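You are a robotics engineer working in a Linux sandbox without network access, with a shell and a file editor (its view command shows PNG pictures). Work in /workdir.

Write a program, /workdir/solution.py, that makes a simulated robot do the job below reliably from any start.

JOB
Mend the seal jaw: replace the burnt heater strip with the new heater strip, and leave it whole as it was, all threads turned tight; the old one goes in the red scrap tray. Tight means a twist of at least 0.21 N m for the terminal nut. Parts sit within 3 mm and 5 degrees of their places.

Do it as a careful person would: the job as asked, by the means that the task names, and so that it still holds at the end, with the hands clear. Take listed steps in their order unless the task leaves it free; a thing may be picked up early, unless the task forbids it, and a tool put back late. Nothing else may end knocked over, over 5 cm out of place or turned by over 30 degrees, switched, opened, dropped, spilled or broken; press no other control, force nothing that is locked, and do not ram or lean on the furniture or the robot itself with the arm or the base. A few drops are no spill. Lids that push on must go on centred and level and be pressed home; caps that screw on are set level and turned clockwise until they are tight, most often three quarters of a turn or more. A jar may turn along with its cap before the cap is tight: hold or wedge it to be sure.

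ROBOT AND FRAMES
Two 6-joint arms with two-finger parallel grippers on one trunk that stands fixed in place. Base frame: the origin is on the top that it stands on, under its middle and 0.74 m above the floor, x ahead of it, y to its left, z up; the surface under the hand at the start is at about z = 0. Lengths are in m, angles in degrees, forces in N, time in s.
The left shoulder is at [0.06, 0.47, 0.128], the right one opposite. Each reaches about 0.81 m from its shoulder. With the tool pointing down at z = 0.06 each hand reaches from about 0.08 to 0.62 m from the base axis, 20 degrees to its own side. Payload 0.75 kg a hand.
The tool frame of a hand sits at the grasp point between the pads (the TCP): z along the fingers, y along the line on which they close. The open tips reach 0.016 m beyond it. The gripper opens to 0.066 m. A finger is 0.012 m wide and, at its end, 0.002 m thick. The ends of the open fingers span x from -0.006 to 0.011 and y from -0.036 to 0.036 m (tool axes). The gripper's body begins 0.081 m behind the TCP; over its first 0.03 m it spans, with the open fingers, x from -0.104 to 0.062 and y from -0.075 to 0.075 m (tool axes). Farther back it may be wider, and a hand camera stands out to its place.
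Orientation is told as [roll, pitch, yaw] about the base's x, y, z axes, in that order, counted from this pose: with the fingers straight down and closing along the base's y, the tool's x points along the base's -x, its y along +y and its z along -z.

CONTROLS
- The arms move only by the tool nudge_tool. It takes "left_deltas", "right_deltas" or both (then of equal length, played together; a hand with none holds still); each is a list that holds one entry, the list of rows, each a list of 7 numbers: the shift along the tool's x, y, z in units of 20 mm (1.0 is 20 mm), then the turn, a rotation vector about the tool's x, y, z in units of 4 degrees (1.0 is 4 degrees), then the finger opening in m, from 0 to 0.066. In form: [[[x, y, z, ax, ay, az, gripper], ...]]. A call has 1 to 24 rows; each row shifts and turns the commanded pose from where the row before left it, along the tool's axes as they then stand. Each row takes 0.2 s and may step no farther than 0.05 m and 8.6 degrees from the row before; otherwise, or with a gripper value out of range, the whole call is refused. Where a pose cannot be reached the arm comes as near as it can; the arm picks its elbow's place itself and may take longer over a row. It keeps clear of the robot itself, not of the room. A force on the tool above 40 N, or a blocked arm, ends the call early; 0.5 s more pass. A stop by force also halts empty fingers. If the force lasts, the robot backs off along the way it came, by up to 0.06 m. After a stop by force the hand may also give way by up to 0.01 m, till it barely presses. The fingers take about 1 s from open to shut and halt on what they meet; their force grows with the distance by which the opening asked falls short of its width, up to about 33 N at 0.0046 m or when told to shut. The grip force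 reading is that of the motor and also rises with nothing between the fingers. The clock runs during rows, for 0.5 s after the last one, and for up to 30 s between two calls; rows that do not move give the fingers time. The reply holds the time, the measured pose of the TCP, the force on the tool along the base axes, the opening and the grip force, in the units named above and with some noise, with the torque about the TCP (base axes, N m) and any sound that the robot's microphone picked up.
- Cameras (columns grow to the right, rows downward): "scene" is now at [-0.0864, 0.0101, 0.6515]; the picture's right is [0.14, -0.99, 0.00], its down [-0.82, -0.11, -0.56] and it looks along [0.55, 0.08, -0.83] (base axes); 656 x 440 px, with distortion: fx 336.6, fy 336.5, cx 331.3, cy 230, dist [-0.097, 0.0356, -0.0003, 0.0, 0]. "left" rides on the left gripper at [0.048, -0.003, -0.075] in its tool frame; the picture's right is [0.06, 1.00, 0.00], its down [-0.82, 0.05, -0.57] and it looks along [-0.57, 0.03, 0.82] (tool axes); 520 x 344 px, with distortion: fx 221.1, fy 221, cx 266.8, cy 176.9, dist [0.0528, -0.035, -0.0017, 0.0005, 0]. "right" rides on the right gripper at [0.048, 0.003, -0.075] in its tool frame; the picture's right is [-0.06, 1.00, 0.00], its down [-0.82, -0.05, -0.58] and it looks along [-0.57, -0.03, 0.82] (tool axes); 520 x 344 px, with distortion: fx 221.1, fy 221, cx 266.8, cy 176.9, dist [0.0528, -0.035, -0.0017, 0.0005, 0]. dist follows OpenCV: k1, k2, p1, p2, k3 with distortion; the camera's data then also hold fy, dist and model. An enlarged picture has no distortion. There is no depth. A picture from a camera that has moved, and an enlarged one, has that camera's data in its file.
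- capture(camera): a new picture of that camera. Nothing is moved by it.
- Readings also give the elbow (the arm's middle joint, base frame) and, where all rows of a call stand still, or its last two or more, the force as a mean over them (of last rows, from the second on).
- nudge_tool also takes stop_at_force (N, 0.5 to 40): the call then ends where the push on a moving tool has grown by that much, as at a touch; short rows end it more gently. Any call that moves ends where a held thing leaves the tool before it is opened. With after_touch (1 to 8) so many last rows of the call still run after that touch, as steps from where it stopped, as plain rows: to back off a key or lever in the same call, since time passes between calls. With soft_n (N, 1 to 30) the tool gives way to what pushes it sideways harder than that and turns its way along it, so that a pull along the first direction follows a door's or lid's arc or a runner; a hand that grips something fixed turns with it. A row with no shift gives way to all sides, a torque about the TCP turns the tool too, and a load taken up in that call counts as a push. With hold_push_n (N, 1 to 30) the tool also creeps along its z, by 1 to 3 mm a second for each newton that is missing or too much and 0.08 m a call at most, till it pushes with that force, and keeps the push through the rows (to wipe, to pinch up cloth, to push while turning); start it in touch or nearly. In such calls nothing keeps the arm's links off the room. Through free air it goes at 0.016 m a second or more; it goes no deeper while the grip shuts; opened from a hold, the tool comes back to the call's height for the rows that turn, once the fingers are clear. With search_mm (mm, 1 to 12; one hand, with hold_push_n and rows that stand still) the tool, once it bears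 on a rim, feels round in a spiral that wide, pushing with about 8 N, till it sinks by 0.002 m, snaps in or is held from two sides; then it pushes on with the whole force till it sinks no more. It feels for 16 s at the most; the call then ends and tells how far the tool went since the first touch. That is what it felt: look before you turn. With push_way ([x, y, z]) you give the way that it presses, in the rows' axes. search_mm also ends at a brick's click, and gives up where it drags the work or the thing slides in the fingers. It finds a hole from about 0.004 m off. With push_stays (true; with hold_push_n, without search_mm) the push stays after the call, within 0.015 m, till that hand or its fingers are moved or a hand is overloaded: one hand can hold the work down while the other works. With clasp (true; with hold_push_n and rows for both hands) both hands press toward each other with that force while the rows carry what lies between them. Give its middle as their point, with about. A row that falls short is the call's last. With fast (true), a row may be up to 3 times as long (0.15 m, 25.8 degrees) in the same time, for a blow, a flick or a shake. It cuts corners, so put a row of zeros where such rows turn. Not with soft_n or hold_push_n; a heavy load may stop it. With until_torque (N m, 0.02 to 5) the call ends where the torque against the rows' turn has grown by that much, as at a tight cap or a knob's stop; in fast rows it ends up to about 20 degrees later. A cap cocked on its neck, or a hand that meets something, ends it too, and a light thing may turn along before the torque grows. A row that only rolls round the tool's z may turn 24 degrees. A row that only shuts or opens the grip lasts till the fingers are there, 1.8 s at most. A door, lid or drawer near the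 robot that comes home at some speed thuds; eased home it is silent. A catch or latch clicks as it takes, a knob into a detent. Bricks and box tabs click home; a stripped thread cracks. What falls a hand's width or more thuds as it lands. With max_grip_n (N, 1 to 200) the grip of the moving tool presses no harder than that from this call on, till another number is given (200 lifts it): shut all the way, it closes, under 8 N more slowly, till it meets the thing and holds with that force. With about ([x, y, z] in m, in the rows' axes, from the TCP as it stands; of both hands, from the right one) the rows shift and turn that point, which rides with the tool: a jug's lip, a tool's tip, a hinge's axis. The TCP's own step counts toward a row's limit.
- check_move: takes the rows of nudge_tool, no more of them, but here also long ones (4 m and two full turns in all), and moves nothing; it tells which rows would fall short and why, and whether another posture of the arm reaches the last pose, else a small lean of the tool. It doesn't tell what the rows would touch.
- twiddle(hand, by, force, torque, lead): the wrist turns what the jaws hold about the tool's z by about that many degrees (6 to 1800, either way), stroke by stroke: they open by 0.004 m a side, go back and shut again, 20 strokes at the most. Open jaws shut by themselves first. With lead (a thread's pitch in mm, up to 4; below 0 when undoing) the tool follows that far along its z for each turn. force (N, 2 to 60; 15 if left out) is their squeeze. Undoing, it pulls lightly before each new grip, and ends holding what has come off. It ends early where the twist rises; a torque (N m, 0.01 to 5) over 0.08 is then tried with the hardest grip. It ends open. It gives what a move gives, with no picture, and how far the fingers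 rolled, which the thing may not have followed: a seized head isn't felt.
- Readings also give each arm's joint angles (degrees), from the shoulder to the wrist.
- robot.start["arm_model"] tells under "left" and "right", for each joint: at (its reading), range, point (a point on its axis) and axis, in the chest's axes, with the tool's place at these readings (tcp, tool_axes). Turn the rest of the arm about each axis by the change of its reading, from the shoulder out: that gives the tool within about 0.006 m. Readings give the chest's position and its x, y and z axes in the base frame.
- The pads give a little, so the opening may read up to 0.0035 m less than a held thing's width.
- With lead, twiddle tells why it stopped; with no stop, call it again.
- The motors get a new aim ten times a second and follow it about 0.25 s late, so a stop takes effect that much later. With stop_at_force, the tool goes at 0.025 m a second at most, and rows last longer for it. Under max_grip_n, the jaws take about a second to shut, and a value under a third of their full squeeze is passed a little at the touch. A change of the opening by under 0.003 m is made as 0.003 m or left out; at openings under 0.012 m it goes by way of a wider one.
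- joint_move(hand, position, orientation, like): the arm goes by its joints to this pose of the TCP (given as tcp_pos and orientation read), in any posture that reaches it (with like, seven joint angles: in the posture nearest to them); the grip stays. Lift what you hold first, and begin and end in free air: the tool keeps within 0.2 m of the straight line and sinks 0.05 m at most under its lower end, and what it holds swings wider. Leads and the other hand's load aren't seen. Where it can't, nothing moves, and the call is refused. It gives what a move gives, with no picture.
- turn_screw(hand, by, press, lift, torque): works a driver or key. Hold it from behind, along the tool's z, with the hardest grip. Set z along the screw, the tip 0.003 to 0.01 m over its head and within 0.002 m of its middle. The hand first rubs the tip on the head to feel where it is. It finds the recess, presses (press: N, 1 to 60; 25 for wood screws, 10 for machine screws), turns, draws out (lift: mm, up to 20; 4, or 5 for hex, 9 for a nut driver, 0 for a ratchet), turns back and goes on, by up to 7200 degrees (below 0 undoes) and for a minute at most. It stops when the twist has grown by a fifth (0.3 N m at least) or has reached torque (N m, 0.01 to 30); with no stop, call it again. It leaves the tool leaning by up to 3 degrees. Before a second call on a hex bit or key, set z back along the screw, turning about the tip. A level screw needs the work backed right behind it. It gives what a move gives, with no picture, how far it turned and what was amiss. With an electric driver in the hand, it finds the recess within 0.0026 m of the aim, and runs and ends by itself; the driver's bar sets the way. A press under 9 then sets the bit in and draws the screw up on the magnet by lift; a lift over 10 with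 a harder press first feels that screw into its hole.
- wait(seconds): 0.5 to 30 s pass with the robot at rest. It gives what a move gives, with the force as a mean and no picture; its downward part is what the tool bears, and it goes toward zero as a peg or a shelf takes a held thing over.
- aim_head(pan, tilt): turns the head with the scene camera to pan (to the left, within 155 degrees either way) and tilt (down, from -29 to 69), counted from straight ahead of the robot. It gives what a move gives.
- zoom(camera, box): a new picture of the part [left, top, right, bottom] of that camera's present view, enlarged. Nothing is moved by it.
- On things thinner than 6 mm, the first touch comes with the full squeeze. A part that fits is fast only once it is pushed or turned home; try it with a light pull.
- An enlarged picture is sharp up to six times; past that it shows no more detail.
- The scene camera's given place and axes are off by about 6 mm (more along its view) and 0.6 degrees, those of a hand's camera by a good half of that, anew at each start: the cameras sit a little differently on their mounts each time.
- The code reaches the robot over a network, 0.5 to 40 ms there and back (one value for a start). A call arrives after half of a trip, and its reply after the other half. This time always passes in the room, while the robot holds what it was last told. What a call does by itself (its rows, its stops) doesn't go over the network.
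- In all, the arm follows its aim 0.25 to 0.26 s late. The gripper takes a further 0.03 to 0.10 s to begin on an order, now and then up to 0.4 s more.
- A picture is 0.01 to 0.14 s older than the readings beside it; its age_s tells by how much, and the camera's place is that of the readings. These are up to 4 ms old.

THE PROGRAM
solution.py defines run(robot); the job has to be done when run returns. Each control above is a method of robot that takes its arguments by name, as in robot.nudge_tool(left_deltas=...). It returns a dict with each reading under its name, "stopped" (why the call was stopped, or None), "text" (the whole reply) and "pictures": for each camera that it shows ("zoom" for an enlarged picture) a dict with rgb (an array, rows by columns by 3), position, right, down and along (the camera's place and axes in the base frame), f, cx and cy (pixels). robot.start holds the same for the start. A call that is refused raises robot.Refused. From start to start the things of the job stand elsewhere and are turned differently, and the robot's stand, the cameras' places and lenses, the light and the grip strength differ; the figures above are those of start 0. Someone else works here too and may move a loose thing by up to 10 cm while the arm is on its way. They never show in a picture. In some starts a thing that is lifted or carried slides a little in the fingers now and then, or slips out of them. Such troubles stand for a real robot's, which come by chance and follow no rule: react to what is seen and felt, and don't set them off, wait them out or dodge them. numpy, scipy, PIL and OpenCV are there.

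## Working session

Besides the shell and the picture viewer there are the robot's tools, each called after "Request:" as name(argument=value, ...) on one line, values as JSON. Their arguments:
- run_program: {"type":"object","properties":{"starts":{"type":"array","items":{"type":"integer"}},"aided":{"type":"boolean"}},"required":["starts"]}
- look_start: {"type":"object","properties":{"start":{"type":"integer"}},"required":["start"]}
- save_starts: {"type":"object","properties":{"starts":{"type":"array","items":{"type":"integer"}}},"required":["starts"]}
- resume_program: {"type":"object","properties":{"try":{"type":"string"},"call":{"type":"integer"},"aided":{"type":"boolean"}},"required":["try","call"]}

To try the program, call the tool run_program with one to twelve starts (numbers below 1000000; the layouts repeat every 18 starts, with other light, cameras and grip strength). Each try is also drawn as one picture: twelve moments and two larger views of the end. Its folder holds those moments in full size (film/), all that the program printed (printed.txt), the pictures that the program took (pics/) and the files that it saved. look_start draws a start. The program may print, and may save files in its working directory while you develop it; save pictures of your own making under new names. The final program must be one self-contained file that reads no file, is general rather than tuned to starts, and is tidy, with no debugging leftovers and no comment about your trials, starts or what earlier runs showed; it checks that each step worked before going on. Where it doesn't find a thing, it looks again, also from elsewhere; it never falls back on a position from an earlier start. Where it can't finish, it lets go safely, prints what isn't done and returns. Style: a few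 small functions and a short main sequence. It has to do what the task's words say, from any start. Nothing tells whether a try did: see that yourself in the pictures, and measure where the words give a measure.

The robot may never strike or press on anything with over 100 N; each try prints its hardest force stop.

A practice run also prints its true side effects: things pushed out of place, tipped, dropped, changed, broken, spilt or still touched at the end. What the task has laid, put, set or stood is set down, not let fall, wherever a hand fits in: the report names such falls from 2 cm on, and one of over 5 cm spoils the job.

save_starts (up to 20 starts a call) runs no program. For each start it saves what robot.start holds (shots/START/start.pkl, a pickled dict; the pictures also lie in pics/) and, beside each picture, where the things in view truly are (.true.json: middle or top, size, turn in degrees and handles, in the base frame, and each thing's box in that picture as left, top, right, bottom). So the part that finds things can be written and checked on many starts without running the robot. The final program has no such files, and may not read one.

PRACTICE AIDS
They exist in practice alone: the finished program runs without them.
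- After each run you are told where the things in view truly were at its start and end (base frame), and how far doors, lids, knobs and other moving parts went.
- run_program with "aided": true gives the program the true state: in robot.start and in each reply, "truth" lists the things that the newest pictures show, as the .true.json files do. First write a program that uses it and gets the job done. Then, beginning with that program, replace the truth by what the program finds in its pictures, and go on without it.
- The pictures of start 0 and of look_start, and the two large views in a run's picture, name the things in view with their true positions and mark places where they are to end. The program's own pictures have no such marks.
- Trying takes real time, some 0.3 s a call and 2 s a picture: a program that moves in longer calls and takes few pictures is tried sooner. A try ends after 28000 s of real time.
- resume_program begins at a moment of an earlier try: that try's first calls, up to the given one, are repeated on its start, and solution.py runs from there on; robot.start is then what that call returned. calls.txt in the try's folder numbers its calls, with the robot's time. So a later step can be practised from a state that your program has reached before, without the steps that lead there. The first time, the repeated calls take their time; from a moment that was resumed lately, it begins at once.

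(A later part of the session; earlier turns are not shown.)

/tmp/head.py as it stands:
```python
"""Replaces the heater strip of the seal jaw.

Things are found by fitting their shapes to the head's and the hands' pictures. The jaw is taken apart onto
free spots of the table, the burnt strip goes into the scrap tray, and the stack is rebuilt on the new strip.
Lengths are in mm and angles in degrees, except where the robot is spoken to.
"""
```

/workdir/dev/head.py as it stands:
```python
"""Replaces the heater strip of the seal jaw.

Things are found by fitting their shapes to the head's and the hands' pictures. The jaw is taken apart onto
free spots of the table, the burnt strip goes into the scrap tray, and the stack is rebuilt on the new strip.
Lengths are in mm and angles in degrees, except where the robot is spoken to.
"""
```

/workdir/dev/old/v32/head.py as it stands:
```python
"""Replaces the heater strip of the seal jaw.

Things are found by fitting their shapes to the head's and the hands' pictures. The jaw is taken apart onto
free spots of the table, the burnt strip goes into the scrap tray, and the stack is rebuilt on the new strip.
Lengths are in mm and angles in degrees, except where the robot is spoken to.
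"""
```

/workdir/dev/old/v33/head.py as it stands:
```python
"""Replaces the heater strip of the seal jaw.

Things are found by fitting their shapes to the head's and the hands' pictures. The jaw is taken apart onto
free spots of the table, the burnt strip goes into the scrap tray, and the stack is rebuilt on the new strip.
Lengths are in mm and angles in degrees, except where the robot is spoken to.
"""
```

```bash
cd /workdir; f() { grep -E "$2" runs/054_start$1/notes.txt | sed 's/np.float64//g; s/array//g' | awk '!/torque grew/' | cut -c1-${3:-230}; }; for s in 144 162 216 234; do echo "--- $s"; f $s "^(TROUBLE|SLIP|!!|found|hand over|raked|toppled|fetch right|   choice right)"; done; echo "--- 180"; f 180 "^(TROUBLE|SLIP|!!|spot|found|hand over|raked|toppled|fetch|down)" | head -60; echo "--- 198";  awk '/== .*put_on right nut/{p=1} p' runs/054_start198/notes.txt | grep -vE "TRAY|AFAR|BURNT share" | sed 's/np.float64//g; s/array//g' | cut -c1-150 | head -120
```

```text
--- 144
hand over new strip right [ 0.  0. 16.] [ 0. -0. 90.] 45.53073580276643
   choice right nut right [ 2.35 -0.16 -2.63] [(4.1), (4.1)]
fetch right nut right [ 4.71  4.71 89.91]
   choice right bush right [ 1.33  1.29 -1.85] [(1.8), (1.8)]
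fetch right bush right [ 3.93  3.93 89.94]
   choice right bush right [ 0.89  0.91 -0.08] [(101.6), (2.1)]
fetch right bush right [ 3.93  3.93 89.94]
!! 428 ['time: 562.5', "right hand out of reach, approached as far as the arm can: row 1 (row 1: the arm would meet the robot's body; short by 0.005 m and 0.0 degrees)", "right joints allow a turn about the tool's z of: [190.0, -2
TROUBLE 429 the right arm was stopped on its way
   choice right bush right [ 2.06  1.85 -3.75] [(1.2), (1.2)]
fetch right bush right [ 3.93  3.93 89.94]
   choice right nut right [ 0.04  1.61 -4.1 ] [(98.7), (3.1)]
fetch right nut right [ 3.93  3.93 89.94]
--- 162
hand over new strip right [ 0.  0. 16.] [ 0. -0. 90.] 45.15228185549347
   choice right nut right [ 7.83 -3.83 -2.95] [(3.5), (3.5)]
fetch right nut right [ 3.93  3.93 89.94]
   choice right bush right [ 8.37 -4.33 -2.57] [(2.9), (2.9)]
fetch right bush right [ 3.93  3.93 89.94]
   choice right bush right [ 7.65 -5.08 -0.45] [(104.8), (3.4)]
fetch right bush right [ 3.93  3.93 89.94]
!! 443 ['time: 595.5', "right hand out of reach, approached as far as the arm can: row 1 (row 1: the arm would meet the robot's body; short by 0.007 m and 0.0 degrees)", "right joints allow a turn about the tool's z of: [190.0, -1
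TROUBLE 444 the right arm was stopped on its way
   choice right nut right [10.24 -2.7  -4.06] [(103.8), (1.4)]
fetch right nut right [ 3.93  3.93 89.94]
--- 216
hand over new strip right [ 0.  0. 16.] [ 0. -0. 90.] 46.09822191763246
   choice right nut right [-2.68 -7.33 -2.64] [(1.3), (1.3)]
fetch right nut right [ 3.93  3.93 89.94]
   choice right bush right [ -3.76 -10.59  -2.78] [(1.6), (1.6)]
fetch right bush right [ 3.93  3.93 89.94]
   choice right bush right [ -5.52 -10.9   -0.01] [(108.2), (3.3)]
fetch right bush right [ 3.93  3.93 89.94]
   choice right nut right [-2.07 -9.79 -3.66] [(105.9), (3.8)]
fetch right nut right [ 4.71  4.71 89.91]
TROUBLE 504 the right nut is not where it was
   choice right nut right [-2.07 -9.79 -3.66] [(42.1), (3.8)]
fetch right nut right [ 4.71  4.71 89.91]
--- 234
hand over new strip right [ 0.  0. 16.] [ 0. -0. 90.] 45.636797970925585
   choice right nut right [ 7.31 -0.71 -2.98] [(4.5), (4.5)]
fetch right nut right [ 3.93  3.93 89.94]
   choice right bush right [ 8.92  0.82 -2.6 ] [(3.3), (3.3)]
fetch right bush right [ 3.93  3.93 89.94]
   choice right bush right [ 7.88 -0.26 -0.47] [(105.5), (4.0)]
fetch right bush right [ 3.93  3.93 89.94]
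   choice right nut right [11.48  2.38 -4.05] [(101.5), (1.1)]
fetch right nut right [ 3.93  3.93 89.94]
TROUBLE 479 the right nut is not where it was
   choice right nut right [11.48  2.38 -4.05] [(90.3), (1.1)]
fetch right nut right [ 3.93  3.93 89.94]
--- 180
spot scrap tray 0.88 (([253.89, 329.99,   1.06]), (1.0359014902409895), (1.0))
spot new strip 0.99 (([ 153.03, -251.1 ,    1.9 ]), (-25.87477027788835), (1.0))
hand over new strip right [ 0.  0. 16.] [ 0. -0. 90.] 45.94786383199272
!! 31 ['time: 48.8', "right joints allow a turn about the tool's z of: [170.0, -170.0]", 'stopped in row 8 (right hand): the held thing left the tool; the commanded pose is now the measured one']
SLIP new strip from [ 150.79 -250.28    0.  ] at [ 151.63 -251.21   85.12] now [('new heater strip', [0.148, -0.25, 0.005], -115.0, 0)]
TROUBLE 36 the new strip is not in the fingers
spot new strip 0.98 (([ 152.32, -252.19,    1.74]), (-24.480316751890474), (0.9999999999999999))
hand over new strip right [ 0.  0. 16.] [ 0. -0. 90.] 49.58540026702221
down new strip [255. -30.   0.] -0.0 [ 1.05 -0.77 -1.72 -0.15 -0.09  0.03] 13.299999999999999 [0.8, 3.0, 5.3]
fetch left nut left [ -0.  -0. -90.]
down left nut [245. 130.   0.] -0.0 [ 0.99  0.42 -2.16  0.12 -0.03  0.17] 28.6 [0.1, -0.5, 2.6]
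fetch left bush left [ -0.  -0. -90.]
down left bush [145. 260.   0.] -0.0 [-0.42 -0.59 -1.38  0.    0.07 -0.06] 16.0 [0.4, -2.3, 4.0]
fetch right nut left [ -4.71   4.71 -89.91]
down right nut [440. 425.   0.] -0.0 [-1.82 -0.99 -3.98 -0.05  0.25 -0.42] 28.9 [-2.0, 0.3, 7.0]
fetch right bush left [ -4.71   4.71 -89.91]
down right bush [290. 140.   0.] -0.0 [ 0.48  0.2  -3.12  0.25  0.2   0.05] 16.299999999999997 [-5.2, 5.5, 6.0]
fetch frame left [ -3.14  -3.14 -89.96]
down frame [375. 315.   0.] -0.0 [ 0.47  0.81 -3.42  0.09  0.03  0.35] 43.2 [-2.9, 1.2, 7.6]
fetch cover left [ -6.28  -6.28 -89.84]
down cover [445. 295.   0.] -0.0 [-1.92  1.53 -3.48  0.08  0.2   0.01] 19.0 [2.6, -0.8, 6.9]
fetch burnt strip left [ -3.14  -3.14 -89.96]
down burnt strip [251.13 329.07   4.  ] -0.07121769493694785 [ 0.33  0.67 -0.41 -0.03 -0.07  0.01] 13.299999999999999 [-0.7, 0.3, -1.5]
fetch new strip left [ -3.14  -3.14 -89.96]
fetch cover left [ -3.14  -3.14 -89.96]
!! 369 ['time: 495.8', "left joints allow a turn about the tool's z of: [110.0, -230.0]", 'stopped in row 6 (left hand): the held thing left the tool; the commanded pose is now the measured one']
SLIP cover from [445.67 294.04   0.  ] at [276.94 293.49  90.27] now [('seal cover', [0.338, 0.291, 0.011], -94.0, 0)]
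TROUBLE 374 the cover is not in the fingers
spot cover 0.01 (([310.66, 269.36,   0.05]), (-2.1105672891006235), (1.0))
spot cover 0.17 (([170.23, -17.07,  -0.02]), (1.0762666386597284), (1.0))
spot cover 0 None
found on jaw [-11.14   2.52  -4.41   0.41   0.14  -0.02]
fetch cover left [ -9.42  -9.42 -89.64]
TROUBLE 410 the cover is not where it was
spot cover 0.1 (([313.64, 343.67,   0.03]), (-2.157948235796055), (1.0))
spot cover 0.0 (([556.74, 544.73,   0.01]), (-75.23632667319444), (0.9999999999999999))
spot cover 0 None
TROUBLE 443 the cover is lost
spot cover 0.01 (([310.36, 257.38,   0.03]), (-2.0830624095028356), (1.0))
spot cover 0.03 (([568.67, 516.6 ,  -0.04]), (-76.48424950588716), (0.9999999999999999))
spot cover 0 None
TROUBLE 477 the cover is lost
spot cover 0.01 (([310.65, 269.44,   0.04]), (-2.1160904138807695), (0.9999999999999999))
spot cover 0.0 (([436.41, 480.63,  -0.  ]), (-54.800137649135245), (1.0))
spot cover 0 None
TROUBLE 511 the cover is lost
spot cover 0.31 (([330.85, 280.53,  18.84]), (177.91946988348263), (2.2204460492503136e-16))
spot cover 0 None
spot cover 0 None
found on jaw [-10.61   3.38  -2.38   1.4    0.03  -0.23]
fetch cover left [-12.56 -12.56 -89.36]
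TROUBLE 547 the cover is not where it was
spot cover 0.18 (([331.12, 280.53,  18.63]), (177.81465848048234), (2.220446049250313e-16))
spot cover 0 None
spot cover 0 None
TROUBLE 580 the cover is lost
--- 198
== 511 t=743.4 put_on right nut [('terminal nut', [0.246, 0.132, 0.008], -107.0, 0), ('terminal nut', [0.15, -0.05, 0.073], 11.0, 0)]
   choice left nut left [-14.11  -3.45   1.47] [(115.1), (24.6)]
fetch left nut left [ -0.  -0. -90.]
  [515] t=751.6 NUT share 0.92 x [-0.53 -0.22  0.26  0.28  0.04 -0.06] sd [0.31 0.43 0.78 1.24 1.34 0.84]
  [518] t=753.5 NUT share 0.95 x [ 0.04  0.28 -0.08  0.05  0.09 -0.  ] sd [0.26 0.36 0.5  1.15 1.19 0.8 ]
shut left nut 28.9 [-0.69  0.   17.8 ] [ 0.19 -0.29  0.2 ]
lift [-0.42  0.37  0.24  0.03  0.26 -0.06] 28.9
  [525] t=763.6 NUT share 0.93 x [ 0.05  0.82  0.26 -0.02  0.01 -0.  ] sd [0.11 0.27 0.4  0.48 0.2  0.01]
  [525] t=763.6 NUT share 0.93 x [ 0.05  1.14  0.59  0.71  0.01 -0.  ] sd [0.11 0.52 0.53 1.83 0.2  0.01]
  [527] t=763.6 BASE+STRIP+COVER+FRAME+B share 0.85 x [ 0.5  -1.04  2.18 -0.57 -0.32  0.08] sd [0.23 0.26 0.63 0.33 0.25 0.2 ]
held [ 0.14  0.05 17.54] [  0.02  -0.02 -90.  ]
   feel [ 0.13  0.19 -2.18  0.09 -0.01  0.14]
pull [ 0.05  1.02  3.06  0.71  0.09 -0.01]
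back [ 0.08  1.19  2.92  0.1  -0.11  0.04]
stroke 1831 28.1 [-0.72  2.35 17.38] 0.11
stroke 1667 29.3 [-0.66  1.76 17.45] 0.1
stroke 1502 28.1 [-0.58  1.35 17.4 ] 0.05
stroke 1337 28.9 [-0.86  2.12 17.38] 0.05
stroke 1173 28.1 [-0.57  2.46 17.31] 0.06
stroke 1008 28.9 [-0.78  2.18 17.35] 0.01
stroke 844 28.1 [-0.48  2.46 17.43] 0.05
stroke 679 29.3 [-0.83  1.32 17.31] -0.06
stroke 515 28.1 [-0.73  1.92 17.17] 0.05
stroke 351 29.3 [-0.65  1.65 17.2 ] 0.06
stroke 186 28.1 [-0.62  2.56 17.26] 0.0
stroke 22 29.3 [-0.66  1.95 16.81] 0.06
!! 559 ['time: 859.5', "left joints allow a turn about the tool's z of: [180.0, -160.0]", 'stopped in row 7 (left hand): the torque grew by the amount
stroke -120 28.5 [-0.88  1.15 16.82] -0.01
twist 0.03 0.33 143.01572340514772 28.9
twist 0.03 0.38 138.9918138307575 28.9
twist 0.03 0.17 133.19215466467648 28.5
twist 0.03 0.12 129.25589418925034 28.1
twist 0.03 0.22 125.9234685812878 27.7
twist 0.03 0.3 122.06404943868984 27.7
twist 0.03 0.35 118.69928631077828 27.7
twist 0.03 0.23 113.76496134188015 26.9
twist 0.03 0.19 109.21343935818359 26.1
twist 0.03 0.02 103.98947876721564 25.0
twist 0.03 -0.03 100.86844204932905 24.2
twist 0.03 0.03 96.79548552740384 23.400000000000002
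twist 0.03 0.1 93.24369606546118 23.0
!! 579 ['time: 886.3', "left joints allow a turn about the tool's z of: [260.0, -80.0]", 'stopped in row 3 (left hand): the held thing left the tool; 
SLIP left nut from [148.22 152.72  65.67] at [126.83 149.39  65.32] now [('terminal nut', [0.15, 0.15, 0.073], -29.0, 0), ('terminal nut', [0.15, -0.0
TROUBLE 584 the left nut is not in the fingers
  [591] t=894.4 NUT share 0.00 x [-0.51  0.11  0.    0.   -0.   -0.  ] sd [2.21 1.19 2.31 0.5  0.5  2.5 ]
  [592] t=894.4 NUT share 0.00 x [ 0.81  1.25 -0.   -0.    0.    0.  ] sd [1.63 1.21 2.61 0.5  0.5  2.5 ]
  [593] t=894.4 NUT share 0.00 x [-1.2  -0.44 -0.    0.   -0.    0.  ] sd [1.75 1.21 2.56 0.5  0.5  2.5 ]
  [594] t=894.4 NUT share 0.00 x [ 1.24 -0.77  0.02  0.    0.   -0.  ] sd [1.66 1.45 2.58 0.5  0.5  2.5 ]
  [595] t=894.4 NUT share 0.00 x [ 1.99  3.45 -0.   -0.01  0.   -0.  ] sd [1.75 2.16 2.31 0.5  0.5  2.5 ]
spot left nut 0 None
  [598] t=912.1 NUT share 0.00 x [ 1.36 -1.24  0.01  0.    0.   -0.  ] sd [2.28 1.19 2.29 0.5  0.5  2.5 ]
  [599] t=912.1 NUT share 0.00 x [ 0.68  1.04 -0.   -0.    0.    0.01] sd [1.54 1.24 2.57 0.5  0.5  2.49]
  [600] t=912.1 NUT share 0.00 x [ 1.63  0.71 -0.   -0.    0.   -0.  ] sd [1.48 1.34 2.53 0.5  0.5  2.5 ]
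  [601] t=912.1 NUT share 0.00 x [ 1.79 -2.47  0.01  0.    0.    0.02] sd [1.54 1.31 2.55 0.5  0.5  2.49]
  [602] t=912.1 NUT share 0.00 x [-0.12 -0.46  0.02  0.   -0.   -0.  ] sd [1.63 1.28 2.51 0.5  0.5  2.5 ]
  [603] t=912.1 NUT share 0.00 x [-0.51  1.73  0.   -0.   -0.    0.01] sd [2.19 1.14 2.36 0.5  0.5  2.5 ]
spot left nut 0 None
  [606] t=932.4 NUT share 0.00 x [ 1.32 -8.7   0.05  0.01 -0.    0.03] sd [2.19 0.97 2.24 0.5  0.5  2.49]
  [607] t=932.4 NUT share 0.00 x [ 1.38  2.61  0.02 -0.01  0.   -0.01] sd [2.17 1.13 2.28 0.5  0.5  2.5 ]
  [608] t=932.4 NUT share 0.00 x [-2.13 -0.57  0.01  0.   -0.    0.  ] sd [1.57 1.13 2.62 0.5  0.5  2.5 ]
  [609] t=932.4 NUT share 0.00 x [-1.12  1.34 -0.01 -0.   -0.   -0.01] sd [1.89 1.2  2.58 0.5  0.5  2.5 ]
  [610] t=932.4 NUT share 0.00 x [ 1.8   2.57 -0.01 -0.01  0.   -0.01] sd [1.59 1.32 2.61 0.5  0.5  2.5 ]
spot left nut 0 None
  [613] t=954.1 BASE+STRIP+COVER+FRAME+B share 0.95 x [-0.94  0.5  -1.85  0.47  0.14 -0.09] sd [0.33 0.1  0.33 0.15 0.28 0.07]
  [613] t=954.1 NUT share 0.94 x [-0.06  0.57 -0.81  0.64 -0.06  0.09] sd [0.31 0.41 0.68 1.34 1.37 1.87]
  [613] t=954.1 NUT share 0.96 x [-0.07  0.89 -8.11  0.77 -0.04  0.08] sd [0.31 0.4  0.68 1.34 1.37 1.88]
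found on jaw [-0.06  0.57 -0.81  0.64 -0.06  0.09]
   choice left nut left [-13.66  -2.72   1.19] [(24.0), (24.0)]
fetch left nut left [ -0.  -0. -90.]
  [616] t=957.1 BASE+STRIP+COVER+FRAME+B share 0.92 x [-0.19  0.64 -0.08  0.08  0.02 -0.04] sd [0.08 0.1  0.25 0.11 0.08 0.07]
  [619] t=959.8 BASE+STRIP+COVER+FRAME+B share 0.93 x [ 0.5   0.22  0.08 -0.06 -0.08  0.04] sd [0.07 0.08 0.17 0.08 0.07 0.06]
stroke 44 28.9 [ 0.54 -1.15 17.95] 0.02
stroke 209 28.5 [ 0.77 -0.44 17.99] -0.01
stroke 373 28.1 [ 0.78 -0.44 18.03] -0.02
stroke 538 28.9 [ 0.67 -0.85 18.3 ] -0.01
stroke 702 27.7 [ 0.79 -1.13 18.32] -0.04
stroke 867 28.9 [ 1.12 -0.32 18.26] -0.03
stroke 1031 28.1 [ 0.92 -0.44 18.53] -0.01
stroke 1195 28.9 [ 0.94 -0.42 18.75] -0.05
stroke 1360 28.5 [ 0.83 -0.83 18.82] -0.06
stroke 1524 28.1 [ 0.86 -0.41 18.84] -0.01
stroke 1689 28.9 [ 0.66 -0.74 19.21] 0.01
stroke 1853 27.7 [ 0.89 -0.31 19.13] 0.06
stroke 2018 28.9 [ 0.79 -0.4  18.97] -0.02
pull [ 0.24  0.84  3.34  0.68  0.11 -0.11]
back [0.39 0.95 3.18 0.13 0.05 0.05]
stroke 2182 28.1 [ 0.82 -0.99 21.93] 0.05
pull free [ 0.39 -1.04 12.13 -0.2  -0.11  0.04]
lift [ 0.1   0.71 -1.44  0.3   0.11  0.09] 28.1
  [660] t=1058.6 NUT share 0.91 x [ 0.08  0.15  0.04  0.02  0.01 -0.  ] sd [0.11 0.26 0.42 0.48 0.2  0.01]
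  [660] t=1058.6 NUT share 0.91 x [ 0.08  0.33  0.19  0.7   0.01 -0.  ] sd [0.11 0.51 0.53 1.91 0.2  0.01]
  [662] t=1058.6 BASE+STRIP+COVER+FRAME+B share 0.83 x [ 1.05 -0.91  0.8  -0.25  0.22  0.07] sd [0.23 0.26 0.49 0.33 0.24 0.14]
held [ 0.51  0.08 21.89] [ -0.02   0.02 -90.  ]
   feel [-0.26  0.3  -0.83 -0.1   0.   -0.07]
pull [0.05 0.96 3.12 0.69 0.2  0.29]
back [0.1  1.15 2.96 0.2  0.09 0.15]
stroke 1830 29.3 [-0.49  2.14 23.81] 0.03
stroke 1666 28.1 [-0.32  1.87 23.45] 0.07
stroke 1502 29.3 [-0.26  1.17 23.52] 0.01
stroke 1337 28.1 [-0.26  1.24 23.4 ] -0.05
stroke 1173 28.9 [-0.27  1.61 23.17] 0.07
stroke 1009 28.1 [-0.26  1.86 23.38] -0.04
stroke 845 28.9 [-0.48  1.93 23.26] 0.07
stroke 681 28.1 [-0.09  1.84 23.22] 0.03
stroke 516 29.3 [-0.11  1.13 23.28] 0.01
stroke 352 28.1 [-0.1   1.73 23.22] 0.06
stroke 188 29.3 [-0.15  0.8  23.12] 0.09
stroke 24 28.1 [-0.34  1.32 23.25] 0.04
!! 693 ['time: 1154.4', "left joints allow a turn about the tool's z of: [210.0, -130.0]", 'stopped in row 6 (left hand): the torque grew by the amoun
stroke -82 25.7 [-7.09  4.14 21.78] -0.04
twist 0.03 0.14 140.4684849837381 28.1
twist 0.03 0.18 137.48720926805947 27.7
twist 0.03 0.3 134.1211192265083 27.7
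twist 0.03 0.34 130.4691138476748 27.7
twist 0.03 0.36 126.7431312683551 27.7
twist 0.03 0.46 122.9346427720672 27.7
== 707 t=1173.6 put_on left nut [('terminal nut', [0.15, 0.15, 0.073], 88.0, 0), ('terminal nut', [0.15, -0.05, 0.073], 11.0, 0)]
== 712 t=1178.4 look_over  []
== 712 t=1178.4 clear_hands  []
```

```bash
cd /workdir; ls; wc -l dev/{head,geo,shapes,parts,vision,arm,job,main}.py; cat final.py; cat build.sh
```

```text
build.sh
dev
final.py
montage.py
pics
runs
shots
solution.py
start0
    6 dev/head.py
   59 dev/geo.py
   47 dev/shapes.py
   26 dev/parts.py
  221 dev/vision.py
  214 dev/arm.py
  798 dev/job.py
   11 dev/main.py
 1382 total
import re,ast
parts=[open(f'/workdir/dev/{f}.py').read().strip('\n') for f in 'geo shapes parts vision arm job main'.split()]
s=open('/workdir/dev/head.py').read()+parts[0]+'\n\n\n'+parts[1]+'\n\n\n'+'\n\n\n'.join(parts[2:])+'\n'
out=[l for l in s.split('\n') if not re.match(r'\s*((note|DEBUG\w*|checkpoint)\(|t0 = arm\.tool|robot = SPY)',l)]
s='\n'.join(out)
s=s.replace('        miss = arm.move(raised(part.place @ grip, -depth)','        arm.move(raised(part.place @ grip, -depth)')
s=re.sub(r'\n{4,}','\n\n\n',s)
ast.parse(s); open('/workdir/solution.py','w').write(s); print(len(out),'lines; longest',max(map(len,out)))
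#!/bin/bash
# usage: build.sh main.py  -> dev build with logging
cd /workdir/dev; cat geo.py shapes.py parts.py vision.py arm.py job.py dbg.py devlog.py "$@" > ../solution.py
```

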